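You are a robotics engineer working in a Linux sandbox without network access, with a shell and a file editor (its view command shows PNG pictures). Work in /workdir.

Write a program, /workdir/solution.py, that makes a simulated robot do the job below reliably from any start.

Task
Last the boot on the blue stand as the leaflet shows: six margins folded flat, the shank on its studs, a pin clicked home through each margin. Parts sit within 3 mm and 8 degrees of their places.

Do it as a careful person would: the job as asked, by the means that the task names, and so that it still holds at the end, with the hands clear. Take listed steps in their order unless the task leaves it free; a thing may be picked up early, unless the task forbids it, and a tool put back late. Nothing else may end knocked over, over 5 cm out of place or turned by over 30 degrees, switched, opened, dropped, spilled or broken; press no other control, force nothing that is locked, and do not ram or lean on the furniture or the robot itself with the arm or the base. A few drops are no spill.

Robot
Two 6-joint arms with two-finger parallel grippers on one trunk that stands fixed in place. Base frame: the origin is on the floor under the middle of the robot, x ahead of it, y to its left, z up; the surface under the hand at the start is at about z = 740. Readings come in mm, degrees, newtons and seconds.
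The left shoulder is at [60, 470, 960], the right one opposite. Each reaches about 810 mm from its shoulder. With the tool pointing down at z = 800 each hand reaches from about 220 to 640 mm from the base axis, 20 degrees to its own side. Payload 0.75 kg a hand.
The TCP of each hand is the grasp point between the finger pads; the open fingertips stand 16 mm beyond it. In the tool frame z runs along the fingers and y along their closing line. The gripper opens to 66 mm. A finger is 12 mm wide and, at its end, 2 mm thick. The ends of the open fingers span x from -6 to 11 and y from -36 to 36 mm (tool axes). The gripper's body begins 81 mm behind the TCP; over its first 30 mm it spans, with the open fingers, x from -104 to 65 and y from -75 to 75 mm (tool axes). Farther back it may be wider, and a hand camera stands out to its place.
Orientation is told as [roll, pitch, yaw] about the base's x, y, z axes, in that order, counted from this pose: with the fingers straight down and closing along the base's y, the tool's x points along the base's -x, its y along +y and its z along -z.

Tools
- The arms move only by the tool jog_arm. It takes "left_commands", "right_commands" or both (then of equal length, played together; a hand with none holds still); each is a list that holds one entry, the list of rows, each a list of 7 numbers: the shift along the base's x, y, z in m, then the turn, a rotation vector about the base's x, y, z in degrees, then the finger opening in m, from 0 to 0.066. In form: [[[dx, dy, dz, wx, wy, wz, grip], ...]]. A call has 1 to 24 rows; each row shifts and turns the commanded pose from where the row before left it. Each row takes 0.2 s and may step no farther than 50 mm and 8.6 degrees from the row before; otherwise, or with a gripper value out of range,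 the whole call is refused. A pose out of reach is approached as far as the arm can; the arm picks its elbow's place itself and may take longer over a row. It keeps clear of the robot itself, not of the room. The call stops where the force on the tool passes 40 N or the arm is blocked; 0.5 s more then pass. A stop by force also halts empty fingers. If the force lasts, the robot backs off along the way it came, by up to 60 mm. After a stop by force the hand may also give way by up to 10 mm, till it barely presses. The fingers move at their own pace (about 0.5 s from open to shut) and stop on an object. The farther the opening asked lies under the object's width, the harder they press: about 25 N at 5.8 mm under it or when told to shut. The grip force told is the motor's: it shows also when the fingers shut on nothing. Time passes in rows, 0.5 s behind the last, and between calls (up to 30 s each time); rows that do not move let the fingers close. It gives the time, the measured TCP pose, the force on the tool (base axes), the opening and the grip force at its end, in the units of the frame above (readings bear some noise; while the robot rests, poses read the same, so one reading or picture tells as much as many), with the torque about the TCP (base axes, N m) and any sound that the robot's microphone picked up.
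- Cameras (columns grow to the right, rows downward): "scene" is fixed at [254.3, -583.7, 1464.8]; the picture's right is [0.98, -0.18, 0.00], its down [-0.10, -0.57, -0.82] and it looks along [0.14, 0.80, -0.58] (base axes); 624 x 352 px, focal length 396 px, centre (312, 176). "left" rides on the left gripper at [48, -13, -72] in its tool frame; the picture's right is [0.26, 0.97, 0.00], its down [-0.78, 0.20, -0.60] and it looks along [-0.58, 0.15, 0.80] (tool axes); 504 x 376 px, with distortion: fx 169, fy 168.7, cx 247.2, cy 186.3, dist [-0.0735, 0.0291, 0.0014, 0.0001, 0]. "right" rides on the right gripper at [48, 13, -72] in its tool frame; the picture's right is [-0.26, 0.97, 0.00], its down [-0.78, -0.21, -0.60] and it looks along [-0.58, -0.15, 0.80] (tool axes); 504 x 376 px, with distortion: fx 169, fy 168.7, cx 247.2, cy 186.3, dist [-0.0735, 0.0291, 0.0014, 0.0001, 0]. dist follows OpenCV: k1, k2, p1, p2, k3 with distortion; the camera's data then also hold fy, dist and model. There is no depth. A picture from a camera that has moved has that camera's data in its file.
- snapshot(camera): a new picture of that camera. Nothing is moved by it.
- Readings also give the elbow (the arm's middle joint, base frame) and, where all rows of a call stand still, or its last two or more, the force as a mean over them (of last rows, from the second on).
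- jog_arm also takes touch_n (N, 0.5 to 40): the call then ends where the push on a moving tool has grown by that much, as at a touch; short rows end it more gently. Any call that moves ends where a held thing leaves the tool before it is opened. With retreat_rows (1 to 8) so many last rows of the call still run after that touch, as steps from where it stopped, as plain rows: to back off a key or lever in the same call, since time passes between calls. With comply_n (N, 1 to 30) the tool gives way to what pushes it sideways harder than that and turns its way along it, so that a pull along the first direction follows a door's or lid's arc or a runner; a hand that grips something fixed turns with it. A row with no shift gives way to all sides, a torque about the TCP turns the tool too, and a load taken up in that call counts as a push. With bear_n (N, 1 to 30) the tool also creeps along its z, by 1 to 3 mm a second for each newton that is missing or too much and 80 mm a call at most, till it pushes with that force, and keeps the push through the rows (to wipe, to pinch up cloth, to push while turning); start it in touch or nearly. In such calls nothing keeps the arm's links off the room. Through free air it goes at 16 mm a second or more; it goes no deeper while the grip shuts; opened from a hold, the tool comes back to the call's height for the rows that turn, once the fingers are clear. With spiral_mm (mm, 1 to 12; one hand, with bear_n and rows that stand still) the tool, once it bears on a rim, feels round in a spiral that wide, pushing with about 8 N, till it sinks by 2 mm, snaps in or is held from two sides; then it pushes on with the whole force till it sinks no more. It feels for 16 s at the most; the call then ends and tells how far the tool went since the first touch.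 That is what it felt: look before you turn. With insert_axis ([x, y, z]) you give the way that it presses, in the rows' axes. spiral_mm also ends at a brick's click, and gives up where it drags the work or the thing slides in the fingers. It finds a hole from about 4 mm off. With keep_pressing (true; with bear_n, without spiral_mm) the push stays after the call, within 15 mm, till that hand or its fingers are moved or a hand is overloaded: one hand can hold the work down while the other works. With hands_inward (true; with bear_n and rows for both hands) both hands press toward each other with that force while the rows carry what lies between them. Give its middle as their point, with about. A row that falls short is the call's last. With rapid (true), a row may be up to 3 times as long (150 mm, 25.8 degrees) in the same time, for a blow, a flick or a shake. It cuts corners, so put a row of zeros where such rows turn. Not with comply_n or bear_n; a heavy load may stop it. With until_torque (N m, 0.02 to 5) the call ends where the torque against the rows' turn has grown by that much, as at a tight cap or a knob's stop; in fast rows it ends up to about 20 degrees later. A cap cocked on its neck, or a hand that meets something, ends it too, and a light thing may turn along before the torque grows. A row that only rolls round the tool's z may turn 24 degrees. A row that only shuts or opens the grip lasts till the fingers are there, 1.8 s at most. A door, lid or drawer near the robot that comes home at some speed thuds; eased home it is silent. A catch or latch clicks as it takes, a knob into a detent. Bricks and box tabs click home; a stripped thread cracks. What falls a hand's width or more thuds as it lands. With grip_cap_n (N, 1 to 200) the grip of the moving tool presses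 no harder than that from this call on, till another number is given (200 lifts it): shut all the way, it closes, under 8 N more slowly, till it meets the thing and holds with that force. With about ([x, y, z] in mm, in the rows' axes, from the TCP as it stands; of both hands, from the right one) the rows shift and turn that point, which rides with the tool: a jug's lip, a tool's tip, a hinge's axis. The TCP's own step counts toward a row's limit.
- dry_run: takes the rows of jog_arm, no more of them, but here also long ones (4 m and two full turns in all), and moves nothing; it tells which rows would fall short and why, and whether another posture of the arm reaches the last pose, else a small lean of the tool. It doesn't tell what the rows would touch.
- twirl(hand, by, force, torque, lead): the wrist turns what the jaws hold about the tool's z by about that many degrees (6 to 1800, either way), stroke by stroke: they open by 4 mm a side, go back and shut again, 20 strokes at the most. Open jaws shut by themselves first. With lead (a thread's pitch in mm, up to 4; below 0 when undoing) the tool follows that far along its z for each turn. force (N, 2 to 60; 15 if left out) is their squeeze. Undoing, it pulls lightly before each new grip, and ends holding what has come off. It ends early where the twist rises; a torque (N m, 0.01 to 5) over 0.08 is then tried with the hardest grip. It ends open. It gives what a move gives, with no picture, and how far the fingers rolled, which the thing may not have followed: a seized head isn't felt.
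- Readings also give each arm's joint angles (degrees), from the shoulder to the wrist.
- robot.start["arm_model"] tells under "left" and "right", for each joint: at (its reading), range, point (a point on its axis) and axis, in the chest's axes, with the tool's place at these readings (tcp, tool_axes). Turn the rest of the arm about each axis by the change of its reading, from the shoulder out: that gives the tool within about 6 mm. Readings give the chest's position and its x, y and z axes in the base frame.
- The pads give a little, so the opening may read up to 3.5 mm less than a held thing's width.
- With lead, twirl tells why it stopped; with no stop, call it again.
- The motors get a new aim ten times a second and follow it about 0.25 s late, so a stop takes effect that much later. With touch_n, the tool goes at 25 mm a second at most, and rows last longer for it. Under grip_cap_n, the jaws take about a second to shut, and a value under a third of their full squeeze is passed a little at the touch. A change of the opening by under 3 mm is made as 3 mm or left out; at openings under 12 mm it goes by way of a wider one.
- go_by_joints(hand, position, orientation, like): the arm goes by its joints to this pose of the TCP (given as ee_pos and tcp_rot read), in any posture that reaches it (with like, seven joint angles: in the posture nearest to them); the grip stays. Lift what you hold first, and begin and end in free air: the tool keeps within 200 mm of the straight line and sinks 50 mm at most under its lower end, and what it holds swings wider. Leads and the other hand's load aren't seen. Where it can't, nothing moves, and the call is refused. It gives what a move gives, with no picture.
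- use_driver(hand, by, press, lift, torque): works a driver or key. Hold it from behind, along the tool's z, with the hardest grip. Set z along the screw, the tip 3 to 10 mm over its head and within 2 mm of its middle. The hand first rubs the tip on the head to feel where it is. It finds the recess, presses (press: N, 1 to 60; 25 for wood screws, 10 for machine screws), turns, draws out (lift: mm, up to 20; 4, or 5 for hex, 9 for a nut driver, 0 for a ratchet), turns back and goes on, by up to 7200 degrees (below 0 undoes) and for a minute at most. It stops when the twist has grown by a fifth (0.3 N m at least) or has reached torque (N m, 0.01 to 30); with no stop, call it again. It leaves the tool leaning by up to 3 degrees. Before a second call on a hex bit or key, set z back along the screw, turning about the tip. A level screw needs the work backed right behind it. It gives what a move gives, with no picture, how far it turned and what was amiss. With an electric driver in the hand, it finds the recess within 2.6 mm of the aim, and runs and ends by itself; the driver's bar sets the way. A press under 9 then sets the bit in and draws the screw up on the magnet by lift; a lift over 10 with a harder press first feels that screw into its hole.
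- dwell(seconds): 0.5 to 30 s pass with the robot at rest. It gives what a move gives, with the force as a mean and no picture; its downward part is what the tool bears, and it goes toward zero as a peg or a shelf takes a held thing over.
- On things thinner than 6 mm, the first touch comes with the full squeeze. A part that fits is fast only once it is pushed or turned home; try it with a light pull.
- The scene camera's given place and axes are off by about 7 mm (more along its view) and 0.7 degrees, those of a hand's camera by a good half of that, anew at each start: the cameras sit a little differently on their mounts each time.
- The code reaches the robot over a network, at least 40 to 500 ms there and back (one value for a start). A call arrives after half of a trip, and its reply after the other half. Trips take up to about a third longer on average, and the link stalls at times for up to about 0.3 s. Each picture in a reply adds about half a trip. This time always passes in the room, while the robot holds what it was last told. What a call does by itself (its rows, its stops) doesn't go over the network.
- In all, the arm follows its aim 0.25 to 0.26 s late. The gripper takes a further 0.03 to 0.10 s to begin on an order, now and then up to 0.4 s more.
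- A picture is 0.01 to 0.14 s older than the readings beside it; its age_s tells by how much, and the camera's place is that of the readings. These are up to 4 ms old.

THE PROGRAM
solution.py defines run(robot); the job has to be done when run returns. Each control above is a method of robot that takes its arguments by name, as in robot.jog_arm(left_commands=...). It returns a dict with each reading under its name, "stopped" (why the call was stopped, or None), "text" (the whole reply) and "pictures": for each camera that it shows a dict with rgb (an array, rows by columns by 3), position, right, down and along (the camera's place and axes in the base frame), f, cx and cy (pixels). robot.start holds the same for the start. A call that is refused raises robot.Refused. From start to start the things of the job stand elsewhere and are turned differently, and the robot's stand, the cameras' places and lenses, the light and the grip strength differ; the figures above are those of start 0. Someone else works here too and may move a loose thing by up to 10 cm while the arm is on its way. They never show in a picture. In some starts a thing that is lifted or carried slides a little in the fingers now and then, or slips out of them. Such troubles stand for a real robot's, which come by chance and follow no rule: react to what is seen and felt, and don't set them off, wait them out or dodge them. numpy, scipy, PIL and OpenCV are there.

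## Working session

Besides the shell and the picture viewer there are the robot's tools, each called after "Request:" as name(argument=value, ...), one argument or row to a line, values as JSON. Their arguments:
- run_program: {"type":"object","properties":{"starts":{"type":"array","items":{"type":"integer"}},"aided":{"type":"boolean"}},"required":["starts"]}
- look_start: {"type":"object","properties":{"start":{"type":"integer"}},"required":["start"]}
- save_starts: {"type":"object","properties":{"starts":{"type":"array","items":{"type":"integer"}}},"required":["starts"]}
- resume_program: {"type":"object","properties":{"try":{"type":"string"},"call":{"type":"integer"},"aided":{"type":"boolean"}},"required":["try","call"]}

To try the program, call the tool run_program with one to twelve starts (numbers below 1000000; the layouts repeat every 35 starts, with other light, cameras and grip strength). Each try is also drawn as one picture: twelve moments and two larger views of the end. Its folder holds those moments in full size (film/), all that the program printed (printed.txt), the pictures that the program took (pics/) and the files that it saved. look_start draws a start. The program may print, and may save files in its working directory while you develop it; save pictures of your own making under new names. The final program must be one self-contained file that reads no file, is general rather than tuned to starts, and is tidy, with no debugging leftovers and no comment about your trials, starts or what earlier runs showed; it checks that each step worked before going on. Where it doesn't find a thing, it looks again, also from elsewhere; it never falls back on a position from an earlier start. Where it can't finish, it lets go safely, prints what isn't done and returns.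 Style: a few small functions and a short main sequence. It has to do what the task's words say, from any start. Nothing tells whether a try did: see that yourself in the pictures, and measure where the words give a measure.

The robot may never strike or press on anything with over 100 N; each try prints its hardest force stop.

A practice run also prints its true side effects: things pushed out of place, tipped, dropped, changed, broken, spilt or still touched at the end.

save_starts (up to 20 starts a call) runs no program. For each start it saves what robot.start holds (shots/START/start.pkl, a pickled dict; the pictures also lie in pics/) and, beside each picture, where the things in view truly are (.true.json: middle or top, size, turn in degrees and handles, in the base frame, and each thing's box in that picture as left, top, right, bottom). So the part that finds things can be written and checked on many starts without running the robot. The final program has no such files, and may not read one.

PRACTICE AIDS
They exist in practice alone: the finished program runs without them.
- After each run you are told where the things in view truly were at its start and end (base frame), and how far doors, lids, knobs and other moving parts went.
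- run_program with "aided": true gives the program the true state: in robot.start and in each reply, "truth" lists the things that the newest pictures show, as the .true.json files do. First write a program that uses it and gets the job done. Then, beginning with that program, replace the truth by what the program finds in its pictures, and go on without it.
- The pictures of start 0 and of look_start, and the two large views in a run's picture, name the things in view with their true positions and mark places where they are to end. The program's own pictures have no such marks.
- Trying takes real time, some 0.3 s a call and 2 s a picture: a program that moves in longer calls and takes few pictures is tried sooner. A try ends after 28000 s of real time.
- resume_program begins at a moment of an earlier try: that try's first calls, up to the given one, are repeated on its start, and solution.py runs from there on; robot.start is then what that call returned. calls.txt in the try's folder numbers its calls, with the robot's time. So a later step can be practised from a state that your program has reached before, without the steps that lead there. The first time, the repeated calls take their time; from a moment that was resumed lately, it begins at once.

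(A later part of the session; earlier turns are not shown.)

```bash
cd /workdir && ls && wc -l src/*.py && cat runs/034_start157/printed.txt | grep -v 'best_shank\|touch\|spot_pin\|depth\|heard: snap' | cut -c1-220 | tail -150
```

```text
dev
mk.sh
mont.py
pics
runs
shots
solution.py
src
src_v1
src_v2
src_v3
src_v4
start0
tab.py
up.py
v
    38 src/dbg.py
  1533 src/lib.py
   291 src/p1_arm.py
   174 src/p2_room.py
   179 src/p3_see.py
   134 src/p4_cal.py
   197 src/p5_find.py
   308 src/p6_handle.py
   250 src/p7_job.py
    15 src/t1.py
    69 src/t2.py
    21 src/t3.py
  3209 total
[57 109s] calibrate [ 0.55 -0.06 -0.1  -1.31  0.95  1.17 -2.65 -1.42  3.19  0.06  0.1   0.16 -0.56  2.27 -0.75] [ 0.88  0.09 -0.2  -2.06  0.89 -0.66  4.81 -1.33 -7.54 -0.02 -0.24 -0.19  2.45  1.17 -1.45] boot [510.5 226.
[57 109s] survey v26 shank [541.1 -17.7 762. ] y-87 e0 pins [[588.0, 64.0, 746.0], [491.0, 13.0, 769.0], [494.0, -171.0, 746.0], [472.0, -122.0, 745.0], [507.0, -63.0, 753.0], [353.0, 188.0, 746.0]]
[91 166s] fold_side v27 [74.1, -0.0, 76.6, 74.5, -0.0, -0.0]
[128 218s] fold_side v28 [2.8, -0.0, -0.0, -0.0, -0.0, -0.0]
[135 238s] locate_shank v30 [541.6 -18.7 761. ] y-90 e0 TRUE [543.0, -20.0, 762.0] y-90.0 t0
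[138 246s] spot_shank v31 by [-0.5  0.   0. ]
[158 264s] take right h-90 t-42 w11.9 held [34.   0.  40.2] a-138 TRUE [543.0, -20.0, 762.0] y-90.0 t0
[158 264s] cheapest cost 14.3 (the rake does not reach the pin)
[196 340s] rake [588.  64. 746.]
[238 416s] survey v44 shank [539.1 -16.8 762. ] y-93 e0 pins [[493.0, -171.0, 746.0], [490.0, 12.0, 769.0], [472.0, -121.0, 746.0], [506.0, -64.0, 754.0], [353.0, 188.0, 746.0], [578.0, 13.0, 747.0]]
[244 438s] locate_shank v46 [540.6 -17.8 761. ] y-90 e0 TRUE [542.0, -19.0, 762.0] y-91.0 t0
[244 438s] cheapest cost 16.9 (no hand gets a grip on the shank)
[246 443s] spot_shank v47 by [0. 0. 0.]
[260 456s] take right h75 t40 w11.9 held [ 4.6 -0.  15.5] a-40 TRUE [542.0, -19.0, 762.0] y-91.0 t0
[267 467s] lay_down right h81 t40 [396.2  97.3 742. ] y-100 e0
[275 492s] locate_shank v49 [396.1  99.8 742. ] y-100 e0 TRUE [398.0, 98.0, 742.0] y-100.0 t0
[277 495s] spot_shank v50 by [ 0.5 -0.   0. ]
[287 506s] take left h80 t15 w11.9 held [ 4.7 -0.  15. ] a-15 TRUE [398.0, 98.0, 742.0] y-100.0 t0
[290 517s] spot_shank v51 by [ 0.5 -0.  -0. ]
[297 524s] shank_sinks False 5.2 at [ 1.1 -0.3]
[306 534s] shank_sinks True 0.5 at [0.6 1.4]
[323 555s] press_on (False, np.float64(-1.07900183521474))10:1.1
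[329 568s] studs_show v52 True
[334 580s] locate_pin v56 [353.3 187.8 746.3] y-89 e0 shaft [0.03, 0.0, 0.39, 0.3] TRUE [356.0, 180.0, 746.0] y-88.0 t90
[350 607s] take left h91 t-35 w10.4 held [ 5.3  0.  13.5] a35 TRUE [356.0, 180.0, 746.0] y-88.0 t90
[366 630s] pin_sinks True h-90 t55 from [-0.1  0.4] to [0.3 0.7] 6:5.3 9:3.9 12:3.2 15:2.8 18:-1.4 18:-1.5
[374 649s] locate_pin v61 [ 471.7 -121.8  745.7] y178 e0 shaft [0.01, 0.0, 0.31, 0.35] TRUE [467.0, -123.0, 746.0] y179.0 t90
[388 665s] take right h-2 t15 w10.4 held [ 2.2 -0.  11.4] a-15 TRUE [467.0, -123.0, 746.0] y179.0 t90
[395 678s] lay_down right h80 t16 [360.4  -7.6 746. ] y-100 e0
[401 695s] locate_pin v64 [362.4  -6.3 746.5] y-100 e0 shaft [0.03, 0.0, 0.25, 0.18] TRUE [363.0, -14.0, 746.0] y-10.0 t90
[417 716s] take left h80 t-35 w10.7 held [ 3.1  0.  12. ] a35 TRUE [363.0, -14.0, 746.0] y-10.0 t90
[433 741s] pin_sinks True h-90 t54 from [-0.1  0.6] to [-0.2  1.1] 6:7.0 9:4.4 12:3.3 15:0.3 18:-1.2 18:-1.2
[442 763s] locate_pin v69 [ 494.2 -170.8  745.7] y-77 e0 shaft [0.01, 0.03, 0.19, 0.48] TRUE [496.0, -178.0, 746.0] y-78.0 t90
[458 779s] take right h103 t15 w10.4 held [ 3.7 -0.  11. ] a-15 TRUE [496.0, -178.0, 746.0] y-78.0 t90
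[465 790s] lay_down right h80 t15 [362.3  -9.4 746. ] y-100 e0
[471 808s] locate_pin v72 [363.   -7.2 746.3] y-101 e0 shaft [0.03, 0.0, 0.31, 0.22] TRUE [364.0, -15.0, 746.0] y-10.0 t90
[485 827s] take left h79 t-35 w10.7 held [ 5.5  0.  14.1] a36 TRUE [364.0, -15.0, 746.0] y-10.0 t90
[501 852s] pin_sinks True h-90 t54 from [-0.1 -0.3] to [-0.3 -0.6] 6:7.6 9:4.6 12:3.0 15:2.6 18:1.7 21:-1.8 21:-1.9
[511 878s] locate_pin v77 [577.8  13.2 746.1] y93 e0 shaft [0.0, 0.04, 0.28, 0.0] TRUE [579.0, 17.0, 746.0] y-177.0 t90
[511 878s]   TROUBLE in cheapest no hand gets a grip on the pin
set_pin, attempt 1: no hand gets a grip on the pin
[543 939s] survey v90 shank [539.1 -16.8 762. ] y-93 e0 pins [[489.0, 12.0, 769.0], [505.0, -62.0, 755.0], [578.0, 12.0, 746.0]]
[550 964s] locate_pin v92 [489.1  12.8 770.6] y156 e-90 shaft [0.0, 0.12, 0.0, 0.04] TRUE [491.0, 11.0, 764.0] y173.0 t0
[574 992s] hold_block right h100 t55 at [480.5 -40.5 763.5] F [-3.0, -0.4, 27.3]
[595 1048s] pull_out [487.8  13.5 784.8] y80 e-88 -24:-11.2 10:0.2 11:1.5 11:2.3 12:3.4 12:4.7 13:6.9 14:8.6 14:10.2 15:12.8
[596 1049s] take left h-9 t45 w10.4 held [ 0.2 -0.   9.9] a45 TRUE [491.0, 11.0, 764.0] y173.0 t0
[604 1069s] TEXT ['stopped in row 1 (left hand): the held thing left the tool; the commanded pose is now the measured one']
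[615 1079s]   TROUBLE in set_pin the pin is held up over its place
set_pin, attempt 2: the pin is held up over its place
[620 1090s] TEXT ['heard: thud']
[628 1100s] lay_down left h-159 t-38 [394.7  61.5 746. ] y20 e0
[646 1137s] cheapest cost 13.2 (the left camera gets no view)
[658 1157s] survey v107 shank [539.1 -16.8 762. ] y-93 e0 pins [[522.0, -96.0, 747.0], [578.0, 14.0, 747.0]]
[664 1173s] locate_pin v109 [523.5 -96.3 745.8] y39 e0 shaft [0.22, 0.07, 0.03, 0.05] TRUE [529.0, -94.0, 746.0] y130.0 t90
[681 1192s] take right h39 t25 w10.7 held [ 3.1 -0.  11.7] a155 TRUE [529.0, -94.0, 746.0] y130.0 t90
[688 1204s] lay_down right h39 t24 [394.3  59.5 746. ] y40 e0
[696 1225s] locate_pin v112 [395.   61.7 745.6] y39 e0 shaft [0.16, 0.15, 0.02, 0.01] TRUE [401.0, 63.0, 746.0] y129.0 t90
[710 1246s] take left h-153 t-35 w10.7 held [ 4.  -0.  12.7] a35 TRUE [401.0, 63.0, 746.0] y129.0 t90
[726 1266s] pin_sinks True h-89 t54 from [1.4 0.4] to [-0.   0.8] 6:6.9 9:4.2 12:3.3 15:2.8 18:-1.1 18:-1.2
[738 1297s] locate_pin v118 [577.6  12.9 746.2] y93 e0 shaft [0.05, 0.0, 0.01, 0.05, 0.02, 0.05, 0.02, 0.05, 0.0, 0.23] TRUE [579.0, 17.0, 746.0] y-177.0 t90
[738 1297s]   TROUBLE in cheapest no hand gets a grip on the pin
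set_pin, attempt 1: no hand gets a grip on the pin
[771 1359s] survey v131 shank [539.1 -16.8 762. ] y-93 e0 pins [[577.0, 13.0, 747.0]]
[779 1382s] locate_pin v134 [577.7  13.  746. ] y94 e0 shaft [0.19, 0.0, 0.02, 0.05, 0.2, 0.0, 0.02, 0.02, 0.05, 0.01] TRUE [579.0, 17.0, 746.0] y-177.0 t90
[779 1382s]   TROUBLE in cheapest no hand gets a grip on the pin
set_pin, attempt 2: no hand gets a grip on the pin
[811 1443s] survey v147 shank [539.1 -16.8 762. ] y-93 e0 pins [[577.0, 13.0, 747.0]]
[817 1460s] locate_pin v149 [577.8  13.4 746. ] y93 e0 shaft [0.28, 0.0, 0.02, 0.04] TRUE [579.0, 17.0, 746.0] y-177.0 t90
[817 1460s]   TROUBLE in cheapest no hand gets a grip on the pin
set_pin, attempt 3: no hand gets a grip on the pin
[838 1500s] cheapest cost 13.7 (the left camera gets no view)
[850 1520s] survey v162 shank [539.1 -16.8 762. ] y-93 e0 pins [[578.0, 14.0, 746.0]]
[856 1540s] locate_pin v164 [577.7  13.2 746.1] y94 e0 shaft [0.28, 0.0, 0.01, 0.06] TRUE [579.0, 17.0, 746.0] y-177.0 t90
[856 1540s]   TROUBLE in cheapest no hand gets a grip on the pin
set_pin, attempt 4: no hand gets a grip on the pin
[888 1600s] survey v177 shank [539.1 -16.8 762. ] y-93 e0 pins [[578.0, 13.0, 747.0]]
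[896 1624s] locate_pin v180 [577.7  13.  746. ] y93 e0 shaft [0.14, 0.0, 0.01, 0.08, 0.15, 0.0, 0.04, 0.01, 0.07, 0.01] TRUE [579.0, 17.0, 746.0] y-177.0 t90
[896 1624s]   TROUBLE in cheapest no hand gets a grip on the pin
set_pin, attempt 5: no hand gets a grip on the pin
[929 1688s] survey v193 shank [539.1 -16.8 762. ] y-93 e0 pins [[577.0, 14.0, 748.0]]
[935 1706s] locate_pin v195 [577.6  13.1 746.2] y94 e0 shaft [0.29, 0.0, 0.0, 0.04] TRUE [579.0, 17.0, 746.0] y-177.0 t90
[935 1706s]   TROUBLE in cheapest no hand gets a grip on the pin
set_pin, attempt 6: no hand gets a grip on the pin
[956 1746s] cheapest cost 16.2 (the left camera gets no view)
[968 1766s] survey v208 shank [539.1 -16.8 762. ] y-93 e0 pins [[577.0, 14.0, 747.0]]
[974 1786s] locate_pin v210 [577.7  13.1 746.1] y94 e0 shaft [0.23, 0.0, 0.01, 0.04] TRUE [579.0, 17.0, 746.0] y-177.0 t90
[974 1786s]   TROUBLE in cheapest no hand gets a grip on the pin
set_pin, attempt 7: no hand gets a grip on the pin
[1006 1848s] survey v223 shank [539.1 -16.8 762. ] y-93 e0 pins [[577.0, 12.0, 747.0]]
[1012 1866s] locate_pin v225 [577.6  13.1 746.4] y94 e0 shaft [0.02, 0.06, 0.23, 0.0] TRUE [579.0, 17.0, 746.0] y-177.0 t90
[1012 1866s]   TROUBLE in cheapest no hand gets a grip on the pin
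set_pin, attempt 8: no hand gets a grip on the pin
Stopped, as no hand gets a grip on the pin. Not done: 2 pins.
[1017 1877s] NOT DONE
[1017 1877s] END real 1178 s, cpu 59 s, 226 pictures
                                                                                                                                                                                                                            
```

```bash
cd /workdir && cat src/p6_handle.py
```

```text
# ---------------------------------------------------------------- handling the parts

# rest: how high its middle lies over what bears it; bite: how far the fingertips reach below that; width: the least
# opening of a sound grip; ends: its outermost points; grips: the hand's headings against it and its tilts; ready: the
# grips to set it with.
Kind = namedtuple('Kind', 'name rest bite width ends grips ready grip_cost locate spot berths')
SEAT = np.array([0.35, 19.1, 2.])        # the shank's middle on its studs, told like the boot's boxes
HOVER = 30 * UP                          # where the hand pauses over a grip
HOME = 13.                               # the height of a pin head's middle over the insole once it has clicked


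def lean(held):
    """The angle from the tool's x to a held part's axis, towards the tool's z."""
    return bearing(held.axes[::2, 0])


def level_tilt(held):
    """The hand's tilt at which a held part is level."""
    return (80 - lean(held)) % 180 - 80


def pin_berths(room, held):
    """The tool poses that have the held pin home in the next hole."""
    home = room.boot(DOTS[next_hole(room)] + HOME * UP)
    if not 28 < lean(held) < 66:
        return []
    return [placed(held.at, home, attitude(heading, 90 - lean(held))) for heading in range(-90, 91, 15)]


def shank_berths(room, held):
    """The tool poses that have the held shank on its studs; none if the fingertips would meet the insole first."""
    yaw = bearing(room.boot.axes @ (DOTS[8] - DOTS[7]))
    tools = [placed(held.at, room.boot(SEAT), attitude(yaw + half, level_tilt(held))) for half in (0, 180)]
    return [tool for tool in tools if tool(corner(tool))[2] > SOLE - 2.5]


def next_hole(room):
    return next(k for k in (3, 4, 5, 0, 1, 2) if k not in room.pinned)


def pin_grip_cost(pin, slant, tilt):
    return (((tilt - 12) / 45) ** 2 + min(12 * slant ** 2, 4) + 6 * (slant > 0.5)
            + in_tray(pin) * (max(0, abs(tilt) - 25) / 3) ** 2)


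def shank_grip_cost(shank, slant, tilt):
    """Off its rails, slanted fingers ride up over the shank's thin edge."""
    return ((tilt - 12) / 12) ** 2 + (25 if abs(shank.at[2] - RAILS) < 6 else 200) * slant ** 2


PIN = Kind('pin', 6., 5., 7., np.array([[-10, 0, 0], [22, 0, 0]]),
           list(product((0, 12, 25, 45, 80, 100, 135, 155, 168), (0, 180), range(-35, 56, 10))), [(180, -35)],
           pin_grip_cost, lambda room, pin: locate_pin(room, pin.at), spot_pin, pin_berths)
SHANK = Kind('shank', 2., 3.5, 9.5, np.array([[-48, 0, 0], [48, 0, 0]]),
             list(product((0, 15, 30, 150, 165), (0, 180), range(-10, 41, 5))), [(0, 15), (180, 15)],
             shank_grip_cost, locate_shank, spot_shank, shank_berths)


def upright(part):
    return abs(part.axes[2, 0]) > 0.8


def grip_pose(kind, part, skew, tilt):
    """The tool pose for a grip at this angle to a part: by its sides or, at about a right angle, by its ends."""
    depth = (kind.bite + 2 * upright(part) - TIP_EDGE[0] * abs(np.sin(tilt * RAD))) / np.cos(tilt * RAD)
    endwise = abs(np.sin(skew * RAD) * part.axes[:2, 0] @ part.axes[:2, 0]) > 0.8
    return placed(TIP - depth * UP, part(kind.ends.mean(0) * endwise), attitude(bearing(part.axes[:, 0]) + skew, tilt))


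def gape(tool, part):
    """How far the fingers open for a grip."""
    return np.clip(10 + 38 * abs(part.axes[:, 0] @ tool.axes[:, 1]), 26, 44)


def in_hand(tool, part):
    """A part's pose in the tool frame once the pads have centred and squared it, unless they hold it by its ends."""
    local = tool.inverse() * part
    return local if abs(local.axes[1, 0]) > 0.9 else Pose(local.at * [1, 0, 1], ry(-bearing(local.axes[::2, 0])))


def easiest_berth(room, kind, held):
    distance = room.obstacles()
    return min(((strain(room.left, tool.moved(7 * UP), distance, 20), tool) for tool in kind.berths(room, held)),
               key=lambda option: option[0], default=(np.inf, None))


def grip_options(room, kind, part):
    """Cost, arm, tool pose, and whether the part can be set from that grip without being laid down again."""
    distance, clear = room.obstacles(but=part.at), (1 + max(0, TABLE + kind.rest - part.at[2])) * UP
    grips = product(range(0, 180, 15), (0, 180), (-35, 35, 45, 55)) if upright(part) else kind.grips
    for (skew, half, tilt), arm in product(grips, room.arms):
        tool = grip_pose(kind, part, skew + half, tilt)
        opening = gape(tool, part)
        cost = strain(arm, tool.moved(clear), distance, opening) / 2
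        if cost < np.inf:
            cost += (strain(arm, tool.moved(clear), distance, opening - 14) + strain(arm, tool.moved(HOVER), distance, opening)) / 2
            cost += kind.grip_cost(part, abs(part.axes[:, 0] @ tool.axes[:, 1]), tilt)
            cost += sum(6 for bad in room.mishaps if norm(bad.at - tool.at) < 20 and norm(rotvec(bad.axes @ tool.axes.T)) < 18)
            cost += 2 - 2 * unit(tool.axes[:2, 2]) @ unit((part.at - arm.shoulder)[:2]) if upright(part) else 0
            held = in_hand(tool, part)
            yield cost + 8 + (max(0, -35 - level_tilt(held), level_tilt(held) - 55) / 4) ** 2, arm, tool, False
            if arm is room.left and opening < 28:
                yield cost + easiest_berth(room, kind, held)[0] / 2, arm, tool, True


def check_hold(arm):
    if arm.width < arm.kind.width:
        raise Trouble('the %s has slipped' % arm.kind.name)


def look_at_hold(arm):
    """Make sure that the part is still in the fingers, and see how far along it has slid."""
    check_hold(arm)
    part = arm.tool * arm.held
    slide = part.inverse()(arm.kind.spot(arm.snap(), part, part.axes).at)[0]
    arm.held = arm.held.moved(slide * arm.held.axes[:, 0])


def hold_block(arm, room, pin):
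    """Press the block down with the shut fingers, near a pin and clear of the other hand."""
    distance, spots = room.obstacles(arm=room.other(arm)), room.block(level_grid(np.array([0, -84, 2]), (40, 20), 10.))
    tools = [placed(TIP, at, attitude(*hold)) for at in spots.reshape(-1, 3) if 25 < norm(at - pin) < 65
             for hold in product(range(-100, 101, 20), range(15, 66, 10))]
    _, tool = cheapest(((strain(arm, tool, distance, 0) + strain(arm, tool.moved(HOVER), distance, 0) + norm(tool(TIP) - pin) / 10, tool)
                        for tool in tools), 'the %s hand does not reach the block' % arm.side)
    arm.opening = 0.
    drive(arm, room, tool.moved(HOVER))
    arm.glide(tool.moved(3 * UP))
    if abs(arm.touch(corner(tool)) - RAILS) > 6:
        raise Trouble('the block is not where it was')
    arm.press(-24 * UP, corner(tool))


def pull_out(arm, room, pin):
    """Grip a pin that stands in the held-down block and pull steadily; let go if it stays. Gives its new pose."""
    hold_block(room.other(arm), room, pin.at)
    arm.grip(0)
    held = arm.tool.inverse() * pin
    for force in np.linspace(10, 24, 24):
        arm.press(force * UP, held.at)
        arm.send([], hold=20)
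        if arm.tool(held.at)[2] > pin.at[2] + 14:
            break
    else:
        let_go(arm)
    room.other(arm).rise(15)
    return arm.tool * held


def take(arm, room, kind, part, tool):
    """Pick a part up after a last look at it; off the rails the fingertips feel for its height. False for a poor grip."""
    room.mishaps.append(tool)
    arm.opening = gape(tool, part)
    travel(arm, room, tool.moved(HOVER))
    seen = kind.spot(arm.snap(), part, rz(bearing(part.axes[:, 0])))
    tool, tip = tool.moved(seen.at - part.at), corner(tool)
    arm.glide(tool.moved(10 * UP))
    arm.settle(tool.moved(10 * UP))
    arm.glide(tool.moved(UP), step=3, touching=True)
    if abs(seen.at[2] - RAILS) > 6 and abs(seen.axes[2, 0]) < 0.1:
        seen = Pose(np.r_[seen.at[:2], arm.touch(tip) + kind.rest], seen.axes)
        arm.press(-2 * UP, tip, ahead=0.)
    else:
        arm.settle(tool, within=0.6)
    if upright(seen) and RAILS < seen.at[2] < RAILS + 30 and seen.axes[2, 0] < 0:
        seen = pull_out(arm, room, seen)
    elif arm.tool(tip)[2] < max(tool(tip)[2], TABLE) + 3.5:
        arm.grip(0)
    if arm.opening or arm.width < kind.width:
        arm.grip(gape(tool, part))
        arm.glide(arm.tool.moved(HOVER), step=8)
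        return False
    arm.kind, arm.held = kind, in_hand(arm.tool, seen)
    room.pins = [pin for pin in room.pins if norm(pin - part.at) > 14]
    arm.glide(arm.tool.moved(HOVER), step=8)
    check_hold(arm)
    room.mishaps.pop()
    return True


def let_go(arm, play=15):
    arm.relax()
    arm.grip(arm.width + play)
    arm.held = None
    arm.glide(arm.tool.moved(HOVER), step=8)


def laying_options(arm, room):
    """Cost and tool pose for laying the held part on a free spot where the left hand gets a good grip."""
    distance, kind, held = room.obstacles(), arm.kind, arm.held
    around = level_grid(kind.ends.mean(0), (kind.ends[1, 0] - kind.ends.mean(0)[0] + 26, 28), 14.).reshape(-1, 3)
    for x, y, heading in product(range(-150, 51, 33), range(-410, 81, 35), range(-180, 180, 20)):
        spot = room.boot([x, y, TABLE - SOLE + kind.rest])
        tool = placed(held.at, spot, attitude(heading, np.clip(level_tilt(held), -38, 58)))
        tool = tool.moved(max(0, TABLE - tool(corner(tool))[2]) * UP)
        part = Pose(spot, rz(bearing(tool.axes @ held.axes[:, 0])))
        if max(stretch(arm, tool), stretch(room.left, tool) - 130) < 590 and distance(part(around)).min() > kind.rest - 0.1:
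            onward = min(strain(room.left, grip_pose(kind, part, *grip).moved(UP), distance, 26) for grip in kind.ready)
            aside = max(room.overhang(end) for end in part(around)) / 10 + ((y + 150) / 200) ** 2
            yield min(onward, 200) + aside + strain(arm, tool.moved(2 * UP), distance, 26), tool


def lay_down(arm, room):
    """Lay the held part on the table. Gives its pose there."""
    _, tool = cheapest(laying_options(arm, room), 'there is no free spot on the table')
    travel(arm, room, tool.moved(HOVER))
    arm.glide(tool.moved(3 * UP))
    arm.touch(TIP, 4.)
    at = arm.tool * arm.held
    part = Pose(np.r_[at.at[:2], TABLE + arm.kind.rest], rz(bearing(at.axes[:, 0])))
    let_go(arm)
    if arm.kind is PIN:
        room.pins.append(part.at)
    return part


def fetch(room, kind, part):
    """Get a part into the left hand so that it can be set, by way of the table if need be."""
    for _ in range(5):
        _, arm, tool, ready = cheapest(grip_options(room, kind, part), 'no hand gets a grip on the %s' % kind.name)
        if take(arm, room, kind, part, tool):
            if ready and arm.width < 15 and easiest_berth(room, kind, arm.held)[0] < np.inf:
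                return
            part = lay_down(arm, room)
        part = kind.locate(room, part)
    raise Trouble('the left hand gets no good grip on the %s' % kind.name)


# ---------------------------------------------------------------- raking in pins that lie out of reach

REACH = 685.      # how far from its shoulder, seen from above, the right hand grips a pin with ease


def beyond_reach(room, at):
    return norm((at - room.right.shoulder)[:2]) - REACH


def stranded_pins(room):
    """The pins behind the boot that neither hand will get at once other pins stand on the sole."""
    later = copy(room)
    later.pinned = [3, 4, 5, 0, 1]
    return [pin for pin in room.pins if pin[0] > room.boot.at[0] and pin[2] < RAILS and beyond_reach(room, pin) > 15
            and all(option[0] > 35 for option in grip_options(later, PIN, Pose(pin + [3, 3, 0], np.eye(3))))]


def take_rake(room):
    """Grip the shank by one end, so aslant that it will hang from the outstretched hand. Gives the pose of that grip."""
    arm, shank, distance = room.right, locate_shank(room, room.shank), room.obstacles()
    tools = [grip_pose(SHANK, shank, half, -42).moved(39 * rz(half) @ shank.axes[:, 0] - 3 * UP) for half in (0, 180)]
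    _, tool = cheapest(((strain(arm, tool.moved(6 * UP), distance, 26), tool) for tool in tools), 'the shank cannot serve as a rake')
    if not take(arm, room, SHANK, shank, tool):
        raise Trouble('the right hand gets no grip on the end of the shank')
    return shank * arm.held.inverse()


def stroke_options(room, pin, end):
    """Cost, the tool pose that has the rake's end on the table behind a pin, and the pull from there."""
    arm, distance, floor = room.right, room.obstacles(but=pin), np.r_[pin[:2], TABLE + 2]
    for way in (-rz(angle)[:, 0] for angle in range(20, 101, 5)):
        pull = way * np.clip(beyond_reach(room, pin) / max(0.5, way[:2] @ unit((arm.shoulder - pin)[:2])), 35, 80)
        track = np.linspace(floor, floor + pull, 6)[:, None] + level_grid(ORIGIN, (18, 18), 9.).reshape(-1, 3)
        crowded = 150 * np.mean(distance(track.reshape(-1, 3)) < 1.9) + max(0, beyond_reach(room, pin + pull)) / 4
        for aside, tilt, behind in product(range(-30, 31, 10), (60, 64, 68, 72), (24, 18, 14, 11, 8)):
            tool = placed(end, floor - behind * way, attitude(bearing(-way) + aside, tilt))
            cost = strain(arm, tool, distance, 12) + strain(arm, tool.moved(pull + behind * way), distance, 12) / 2
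            yield cost + crowded + (aside / 12) ** 2 + ((tilt - 60) / 6) ** 2 + ((24 - behind) / 4) ** 2, tool, pull + behind * way


def rake(room, pin):
    """Draw a pin nearer with three strokes side by side."""
    arm = room.right
    end = max(arm.held(SHANK.ends), key=lambda point: point[2])
    _, tool, pull = cheapest(stroke_options(room, pin, end), 'the rake does not reach the pin')
    travel(arm, room, tool.moved(HOVER + pull / 3))
    for aside in (0, 12, -12):
        start = tool.moved(aside * np.cross(UP, unit(pull)))
        if joints_for(arm.shoulder, start) is not None:
            arm.glide(start.moved(22 * UP))
            arm.settle(start.moved(22 * UP), end, 1.)
            arm.glide(start.moved(2 * UP), step=3, touching=True)
            floor = arm.touch(end, 3.)
            arm.relax()
            arm.glide(tool.moved(pull + (floor - TABLE) * UP), step=3, touching=True)
            arm.rise(22)
            check_hold(arm)


def put_back(room, grip):
    """Set the held part down where it was taken."""
    arm = room.right
    travel(arm, room, grip.moved(HOVER))
    arm.glide(grip.moved(8 * UP))
    arm.settle(grip.moved(8 * UP))
    arm.glide(grip.moved(UP), step=3, touching=True)
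    let_go(arm)


def rake_in(room):
    """Borrow the shank to draw nearer the pins that no hand reaches."""
    while room.rakings < 5 and stranded_pins(room):
        room.rakings += 1
        pins, grip = stranded_pins(room), take_rake(room)
        for pin in pins:
            rake(room, pin)
        put_back(room, grip)
        look_round(room)
```

```bash
cd /workdir && cat src/p7_job.py && cat src/p2_room.py
```

```text
# ---------------------------------------------------------------- the steps of the job

HINGES = np.array([[-40.3, -53, 2], [-35.5, 0, 2], [-31, 53, 2], [39.3, -53, 2], [35.8, 0, 2], [31.6, 53, 2]])


def shut_fingers_over(room, places):
    """Bring the left hand's shut fingers over the first of these places. Gives tool axes that suit them all."""
    arm, distance = room.left, room.obstacles(but=places[-1])
    _, axes = cheapest(((sum(strain(arm, placed(TIP, at + 28 * UP, attitude(heading, tilt)), distance, 0) for at in places)
                         + ((tilt - 12) / 12) ** 2 + (heading / 60) ** 2, attitude(heading, tilt))
                        for heading, tilt in product(range(-90, 46, 15), range(5, 36, 10))), 'the left hand does not reach the sole')
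    over = placed(TIP, places[0] + 28 * UP, axes)
    if arm.opening == 0 and norm(arm.tool.at - over.at) < 130 and norm(rotvec(arm.tool.axes @ axes.T)) < 20:
        arm.glide(over, step=15)
    else:
        travel(arm, room, over)
        arm.grip(0)
    arm.settle(over, within=1.5)
    return axes


def fold(room, k):
    """Sweep a margin over with the shut fingers and press it down. True if it then lies low."""
    arm, inward = room.left, np.array([-np.sign(HINGES[k, 0]), 0, 0])
    outside, over, down = (room.boot(HINGES[k] + ahead * inward + height * UP) for ahead, height in ((-15, 10), (6, 10), (12, 5)))
    axes = shut_fingers_over(room, [outside, down])
    tip = corner(arm.tool)
    arm.glide(placed(TIP, outside, axes), step=4)
    arm.glide(placed(TIP, over, axes), step=4, touching=True)
    arm.glide(placed(tip, down, axes), step=4, touching=True)
    arm.touch(tip)
    arm.press(-14 * UP, tip)
    height = arm.tool(tip)[2] - SOLE
    arm.rise(36)
    return height < 5


def covered(room, view, k):
    """Whether a margin covers the white insole to both sides of its hole."""
    grey = view.colours(room.boot(np.array([[DOTS[k] + [0, y, 2] for y in (-12, -8, 8, 12)],
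                                            [[x, y, 0] for x in (-8, 8) for y in (-88, -80)]]))).mean(2)
    return np.median(grey[0]) < 0.6 * np.median(grey[1])


def fold_side(room, margins):
    for _ in range(3):
        low = [fold(room, k) for k in margins]
        view = look(room.left, room, room.boot([0, -10, 0]), 150, held_like(-80, 10), 15)
        margins = [k for k, flat in zip(margins, low) if not (flat and covered(room, view, k))]
        if not margins:
            return
    raise Trouble('a margin will not lie flat')


def seek(room, clear, sinks):
    """Carry the held part to its berth and set it down from this height, at the likeliest spot left, till it sinks."""
    arm = room.left
    _, berth = easiest_berth(room, arm.kind, arm.held)
    home, drift = berth(arm.held.at), np.zeros(3)
    spots = level_grid(ORIGIN, (10, 5), 0.5).reshape(-1, 3)
    odds = (1 + norm(spots / [3.5, 2, 1]) ** 2) ** -2.5
    spots = spots @ rz(bearing(berth.axes[:, 1]) - 90).T
    travel(arm, room, berth.moved((clear + 20) * UP))
    for count in range(20):
        if count % 4 == 0:
            look_at_hold(arm)
        point = arm.held(arm.kind.ends[1] * (arm.kind is PIN))
        hole = placed(arm.held.at, home, berth.axes)(point)
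        spot = spots[((norm(spots[:, None] - spots) < 1.6) @ odds).argmax()]
        over = placed(point, hole + spot - drift + (clear + 2) * UP, berth.axes)
        arm.glide(over.moved(UP), step=4)
        arm.settle(over, point, 0.7)
        if norm(arm.tool(point) - over(point)) > 5:
            raise Trouble('the %s is held up over its place' % arm.kind.name)
        arm.glide(placed(point, over(point) - 5 * UP, arm.tool.axes), step=2, touching=True)
        if sinks(arm, point, hole[2]):
            return
        landed = (arm.tool(point) - hole) * [1, 1, 0]
        odds, drift = odds * (1 - 0.9 * np.exp(-(norm(spots - landed) / 1.8) ** 4)), drift + (landed - spot).clip(-2, 2) / 2
        arm.rise(7)
        check_hold(arm)
    raise Trouble('the %s does not go in' % arm.kind.name)


def shank_sinks(arm, point, seat):
    return arm.touch(point, 5.) - seat < 3.3


def pin_sinks(arm, point, home):
    """Push harder and harder while the pin's point is deeper than it could be beside the hole, slides in the grip allowed for."""
    start, clicks = arm.tool(point), arm.clicks
    for force in range(6, 28, 3):
        arm.press(-force * UP, point)
        if arm.clicks > clicks:
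            arm.press(-min(force, 21) * UP, point)
            return True
        if force in (12, 27):
            arm.relax()
            look_at_hold(arm)
        at = arm.tool(arm.held(PIN.ends[1]))
        if at[2] - home > (9.8 if force < 12 else 6.3) or norm((at - start)[:2]) > 4.5:
            return False
    return True


def press_on(room, at, force):
    """Press with the shut fingers on something whose top is at this place, till it clicks or bears that force.
    Gives whether it has clicked, and how far it went down."""
    arm = room.left
    axes, clicks = shut_fingers_over(room, [at]), arm.clicks
    arm.glide(placed(TIP, at + 7 * UP, axes))
    arm.settle(placed(TIP, at + 7 * UP, axes))
    arm.touch(TIP)
    for push in range(10, force + 1, 3):
        arm.press(-push * UP, TIP)
        if arm.clicks > clicks or arm.stopped:
            break
    sunk = at[2] - arm.tool(TIP)[2]
    arm.rise()
    return arm.clicks > clicks, sunk


def studs_show(room, view):
    """Whether the brass of both studs shows."""
    patches = [view.colours(level_grid(room.boot(stud + 2 * UP), (1.5, 1.5), 0.5)) for stud in DOTS[7:]]
    return all(((patch[..., :2].mean(2) - patch[..., 2]) / (patch.mean(2) + 30)).max() > 0.2 for patch in patches)


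def set_shank(room):
    fetch(room, SHANK, locate_shank(room, room.shank))
    seek(room, 7, shank_sinks)
    let_go(room.left, 7)
    press_on(room, room.boot(SEAT + 3 * UP), 10)
    views = list(boot_views(room))
    seat = Pose(room.boot(SEAT), room.boot.axes @ rz(-90))
    score, seen = best_shank(views, seat, (8, 8), 0.5, range(8), range(-6, 7, 2))
    if score < 1 or norm(seen.at - seat.at) > 4 or not any(studs_show(room, view) for view in views):
        raise Trouble('the shank is not on its studs')
    room.seated = True


def next_pin(room):
    """The pose of the pin to go for. One left on the sole comes first; those on the block, which may shift, come last."""
    def rank(pin):
        return pin[2] < SOLE, sum(norm(pin - tried) < 15 for tried in room.tried), pin[2] > TRAY - 1, pin[0]
    if not room.pins:
        raise Trouble('no more pins are to be seen')
    at = min(room.pins, key=rank)
    room.tried.append(at)
    return locate_pin(room, at)


def stands_over(pin, home):
    return upright(pin) and norm((pin.at - home)[:2]) < 5 and abs(pin.at[2] - home[2]) < 9


def push_in(room, pin):
    """Fetch a pin and push it into the next hole. True if it has clicked."""
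    fetch(room, PIN, pin)
    clicks = room.left.clicks
    seek(room, 11.5, pin_sinks)
    let_go(room.left)
    return room.left.clicks > clicks


def press_home(room, home):
    """Press on a pin that stands in its hole, till it clicks or bears the whole push as low as a pin that is home."""
    room.pins.append(home + 3 * UP)
    if not stands_over(locate_pin(room, room.pins[-1]), home):
        raise Trouble('the pin does not stand in its hole')
    clicked, sunk = press_on(room, home + 14 * UP, 31)
    if not (clicked or 2.5 < sunk < 8):
        raise Trouble('the pin has not clicked')
    room.pins = [pin for pin in room.pins if norm(pin - home) > 14]


def set_pin(room):
    hole, pin = next_hole(room), next_pin(room)
    home = room.boot(DOTS[hole] + HOME * UP)
    if stands_over(pin, home) or not push_in(room, pin):
        press_home(room, home)
    room.pinned.append(hole)


def inspect(room):
    """Look at the finished work, and press again on a pin that stands high."""
    seen = triangulate(list(boot_views(room)))
    for hole in room.pinned:
        home = room.boot(DOTS[hole] + HOME * UP)
        pin = min(seen, key=lambda at: norm(at - home), default=ORIGIN)
        if norm(pin - home) > 12:
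            print('the pin in hole %d has clicked, but the last look does not show it' % (hole + 1))
        elif pin[2] - home[2] > 2.5:
            press_on(room, home + 12 * UP, 22)


def prepare(room):
    survey(room, calibrate(room))


def free_hands(room):
    """Lay down whatever is held and take the hands away."""
    for arm in room.arms:
        arm.relax()
        if joints_for(arm.shoulder, arm.tool.moved(HOVER)) is not None:
            arm.glide(arm.tool.moved(HOVER))
    for arm in room.arms:
        if arm.held:
            lay_down(arm, room)
        park(arm, room)


def persist(step, room, *details, attempts=8):
    """Do a step; when it goes wrong, free the hands, look round and begin it again."""
    for attempt in range(1, attempts + 1):
        try:
            if attempt > 1:
                room.rounds += 1
                free_hands(room)
                if room.shank:
                    look_round(room)
            return step(room, *details)
        except Trouble as trouble:
            print('%s, attempt %d: %s' % (step.__name__, attempt, trouble))
            if attempt == attempts:
                raise


def left_to_do(room):
    return ['folding the margins'] * (not room.folded) + ['the shank'] * (not room.seated) + ['%d pins' % (6 - len(room.pinned))]


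def run(robot):
    room = Room(robot)
    try:
        persist(prepare, room, attempts=3)
        persist(fold_side, room, [0, 1, 2])
        persist(fold_side, room, [3, 4, 5])
        room.folded = True
        persist(rake_in, room)
        persist(set_shank, room)
        for _ in range(6):
            persist(set_pin, room)
        inspect(room)
    except (Trouble, robot.Refused) as trouble:
        print('Stopped, as %s. Not done: %s.' % (trouble, ', '.join(left_to_do(room))))
    try:
        persist(free_hands, room, attempts=3)
    except (Trouble, robot.Refused) as trouble:
        print('The hands are not parked, as %s.' % trouble)
# ---------------------------------------------------------------- keeping clear of things

# Balls that cover the gripper: x, y, z in the tool frame, radius, and the gap to keep.
HAND_BALLS = np.array([[-78, 0, -112, 30, 12], [-95, 0, -135, 32, 12], [-45, 0, -125, 28, 12], [0, 50, -100, 26, 12],
                       [0, -50, -100, 26, 12], [0, 0, -105, 35, 12], [46, 0, -88, 21, 12], [0, 0, -150, 35, 15]])
FINGER_BALLS = np.array([[0.8, 1, 13, 2.2, 1.5], [6, 1, 13, 2.2, 1.5], [3, 3, 4, 5, 2], [2, 8, -12, 10, 4],
                         [0, 15, -40, 18, 8], [0, 20, -68, 23, 10]])
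# Boxes: low corner, high corner, rounding. The boot, its stand and the neighbouring workplaces are told from
# the middle of the sole, toe to -y; the pin block from the middle of the shank on its rails, x along the shank.
STAND_BOXES = [([-46, -135, -66], [46, 112, 1], 20), ([-40, -10, -176], [40, 115, -40], 25),
               ([-9, -101, -176], [9, -83, -50], 9), ([-48, -150, -186], [48, 120, -167], 0),
               ([-150, -1000, -186], [150, -462, -160], 0), ([-35, -880, -186], [35, -660, -40], 0),
               ([-250, 270, -186], [300, 800, -100], 0)]
UPRIGHT_BOX = ([-42, -80, -10], [42, 80, 24], 4)
BLOCK_BOXES = [([-52, -120, -32], [52, -48, -2], 0), ([-52, -48, -32], [52, 30, -16], 0),
               ([-35, -27, -22], [-27, 27, -2], 0), ([27, -27, -22], [35, 27, -2], 0)]
# The robot's own platform, its mast and the feet of its arms, in the base frame.
BODY_BOXES = [([-400, -700, 765], [186, 700, 842], 0), ([-200, -70, 800], [70, 70, 1600], 20),
              ([-30, 380, 700], [150, 560, 1030], 80), ([-30, -560, 700], [150, -380, 1030], 80)]
PIN_BOX = ([-9, -9, -7], [9, 9, 7], 6)


class Room:
    """The two arms and what is known of the table."""

    def __init__(self, robot):
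        self.left, self.right = self.arms = Arm(robot, 'left'), Arm(robot, 'right')
        self.boot, self.block, self.shank = None, None, None
        self.pins, self.pinned = [], []      # the loose pins' places, the numbers of the holes that have a pin
        self.folded, self.seated = False, False
        self.rounds, self.rakings = 0, 0     # how often a step was begun anew, and how often the rake was taken
        self.tried, self.mishaps = [], []    # places where a pin was gone for, tool poses at which a grip went wrong

    def other(self, arm):
        return self.right if arm is self.left else self.left

    def obstacles(self, but=None, arm=None):
        """A function that tells how far points are from all things except the pin at `but`, and from this arm."""
        boxes = [(Pose(ORIGIN, np.eye(3)), box) for box in BODY_BOXES]
        boxes += [(self.boot, box) for box in STAND_BOXES + [UPRIGHT_BOX] * (not self.folded)] if self.boot else []
        boxes += [(self.block, box) for box in BLOCK_BOXES] if self.block else []
        pins = self.pins + [self.boot(DOTS[k] + 17 * UP) for k in self.pinned]
        boxes += [(Pose(pin, np.eye(3)), PIN_BOX) for pin in pins if but is None or norm(pin - but) > 14]
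        if arm:
            middles, radii, wanted = balls(arm, arm.q, arm.width)
            boxes += [(Pose(at, np.eye(3)), ([-r] * 3, [r] * 3, r)) for at, r in zip(middles, radii + 2 * wanted)]
        foot = max([self.boot.at[0] + 115] + [pin[0] + 45 for pin in self.pins]) if self.boot else 560
        middle = np.array([pose(np.add(low, high) / 2) for pose, (low, high, _) in boxes])
        axes = np.array([pose.axes for pose, _ in boxes])
        half = np.array([[np.subtract(high, low) / 2 - rounding] for _, (low, high, rounding) in boxes])
        rounding = np.array([box[2:] for _, box in boxes])

        def distance(points):
            height = points[:, 2] - TABLE
            leaflet = np.maximum(0.86 * (foot - points[:, 0]) + 0.51 * height, height - 270)
            out = np.abs((points - middle[:, None]) @ axes) - half
            to_boxes = norm(np.maximum(out, 0)) + np.minimum(out.max(2), 0) - rounding
            return np.vstack([height, leaflet, to_boxes]).min(0)
        return distance

    def overhang(self, point):
        """How far a point is too near the table's front edge for a thing that may fall."""
        return max(0., self.boot.at[0] - 165 - point[0])


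def balls(arm, q, opening):
    """Middles, radii and wanted gaps of the balls that cover hand and forearm."""
    tool, places, _ = chain(arm.shoulder, q)
    finger = FINGER_BALLS + [0, opening / 2, 0, 0, 0]
    table = np.vstack([finger, finger * [1, -1, 1, 1, 1], HAND_BALLS])
    forearm = np.linspace(places[3], places[2], 7)
    return np.vstack([tool(table[:, :3]), forearm]), np.r_[table[:, 3], [33] * 7], np.r_[table[:, 4], [15] * 7]


def stretch(arm, tool):
    return norm(tool([0, 0, -HAND]) - arm.shoulder)


def strain(arm, tool, distance, opening, margin=0.):
    """How awkward a tool pose is: stretched, near a joint's end or near an obstacle. inf if impossible."""
    q = joints_for(arm.shoulder, tool)
    if q is None:
        return np.inf
    middles, radii, wanted = balls(arm, q, opening)
    gaps = distance(middles) - radii
    if gaps.min() < margin - 3:
        return np.inf
    return ((max(0, stretch(arm, tool) - 520) / 25) ** 2 + (max(0, 30 - q[4]) / 8) ** 2 + (max(0, abs(q[3]) - 100) / 15) ** 2
            + ((np.maximum(0, 8 - np.minimum(q - LOW, HIGH - q)) / 3) ** 2).sum()
            + 4 * (np.maximum(0, 1 - (gaps - margin) / wanted) ** 2).sum())


def cheapest(options, trouble):
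    """The option with the lowest cost, which is its first entry."""
    best = min(options, key=lambda option: option[0], default=[np.inf])
    if best[0] == np.inf:
        raise Trouble(trouble)
    return best


def lifted(arm, q):
    """Postures over and round this one, drawn in as far as is needed, to pass things by."""
    tool = chain(arm.shoulder, q)[0]
    inward = unit((arm.shoulder - tool.at) * [1, 1, 0])
    found = [np.r_[q[0], -15, 95, q[3:]], np.r_[q[0], -15, 95, 0, 90, q[5]]]
    for rise, pull, aside in ((50, 0, 0), (110, 0, 0), (190, 0, 0), (20, 70, 0), (120, 90, 0), (240, 60, 0), (40, 0, 40), (40, 0, -40)):
        options = (tool.moved([pull + more, aside, rise] @ np.array([inward, np.cross(UP, inward), UP])) for more in (0, 12, 25, 50, 90))
        found += [joints_for(arm.shoulder, pose) for pose in options if stretch(arm, pose) < max(565, stretch(arm, tool))][:1]
    return [q for q in found if q is not None]


def steps(a, b):
    """Joint angles from a to b, a row's worth apart."""
    start, end = chain(ORIGIN, a)[0], chain(ORIGIN, b)[0]
    n = int(max(np.abs(b - a).max() / 6, norm(end.at - start.at) / 28, norm(rotvec(end.axes @ start.axes.T)) / 6)) + 1
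    return list(np.linspace(a, b, n + 1)[1:])


def route(arm, room, goal):
    """The cheapest clear way to these joint angles, by way of other postures where that is better."""
    distance = room.obstacles(arm=room.other(arm))
    stops = [arm.q, goal] + lifted(arm, arm.q) + lifted(arm, goal)

    def gap(q):
        middles, radii, _ = balls(arm, q, max(arm.width, arm.opening))
        load = distance((chain(arm.shoulder, q)[0] * arm.held)(arm.kind.ends)).min() - 3 if arm.held else np.inf
        return min((distance(middles) - radii).min(), load)
    least = min(5, gap(arm.q) - 3, gap(goal) - 3)

    def risk(path):
        gaps = np.array([gap(q) for q in path])
        overhang = sum(room.overhang(chain(arm.shoulder, q)[0].at) for q in path) if arm.held else 0
        return np.inf if gaps.min() < least else ((np.maximum(0, 30 - gaps) / 5) ** 2).sum() + overhang / 10
    queue, done = [(0, 0, False, (0, 0))], set()
    while queue:
        guess, cost, checked, way = heappop(queue)
        if way[-1] in done or cost == np.inf:
            continue
        if not checked:
            more = risk(steps(stops[way[-2]], stops[way[-1]]))
            heappush(queue, (guess + more, cost + more, True, way))
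        elif way[-1] == 1:
            path = [q for i, j in zip(way[1:], way[2:]) for q in steps(stops[i], stops[j])]
            before = path[-2] if len(path) > 1 else arm.q
            return path[:-1] + [before + (goal - before) * part for part in (0.55, 0.87, 1)]
        else:
            done.add(way[-1])
            for k in set(range(len(stops))) - done:
                further = cost + len(steps(stops[way[-1]], stops[k])) + 3
                heappush(queue, (further + len(steps(stops[k], goal)), further, False, way + (k,)))
    raise Trouble('the %s arm finds no clear way' % arm.side)


def drive(arm, room, tool):
    goal = arm.joints(tool)
    for _ in range(4):
        arm.follow(route(arm, room, goal), hold=1)
        if not arm.stopped and norm(arm.tool.at - tool.at) < 15:
            return
    raise Trouble('the %s arm is held up on its way' % arm.side)


def park(arm, room):
    home = Pose(arm.shoulder + [230, 0, 90], attitude(0, 0))
    if norm(arm.tool.at - home.at) > 40:
        drive(arm, room, home)


def travel(arm, room, tool):
    """Take the tool to a pose through free air, with the other arm out of the way."""
    park(room.other(arm), room)
    drive(arm, room, tool)
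```

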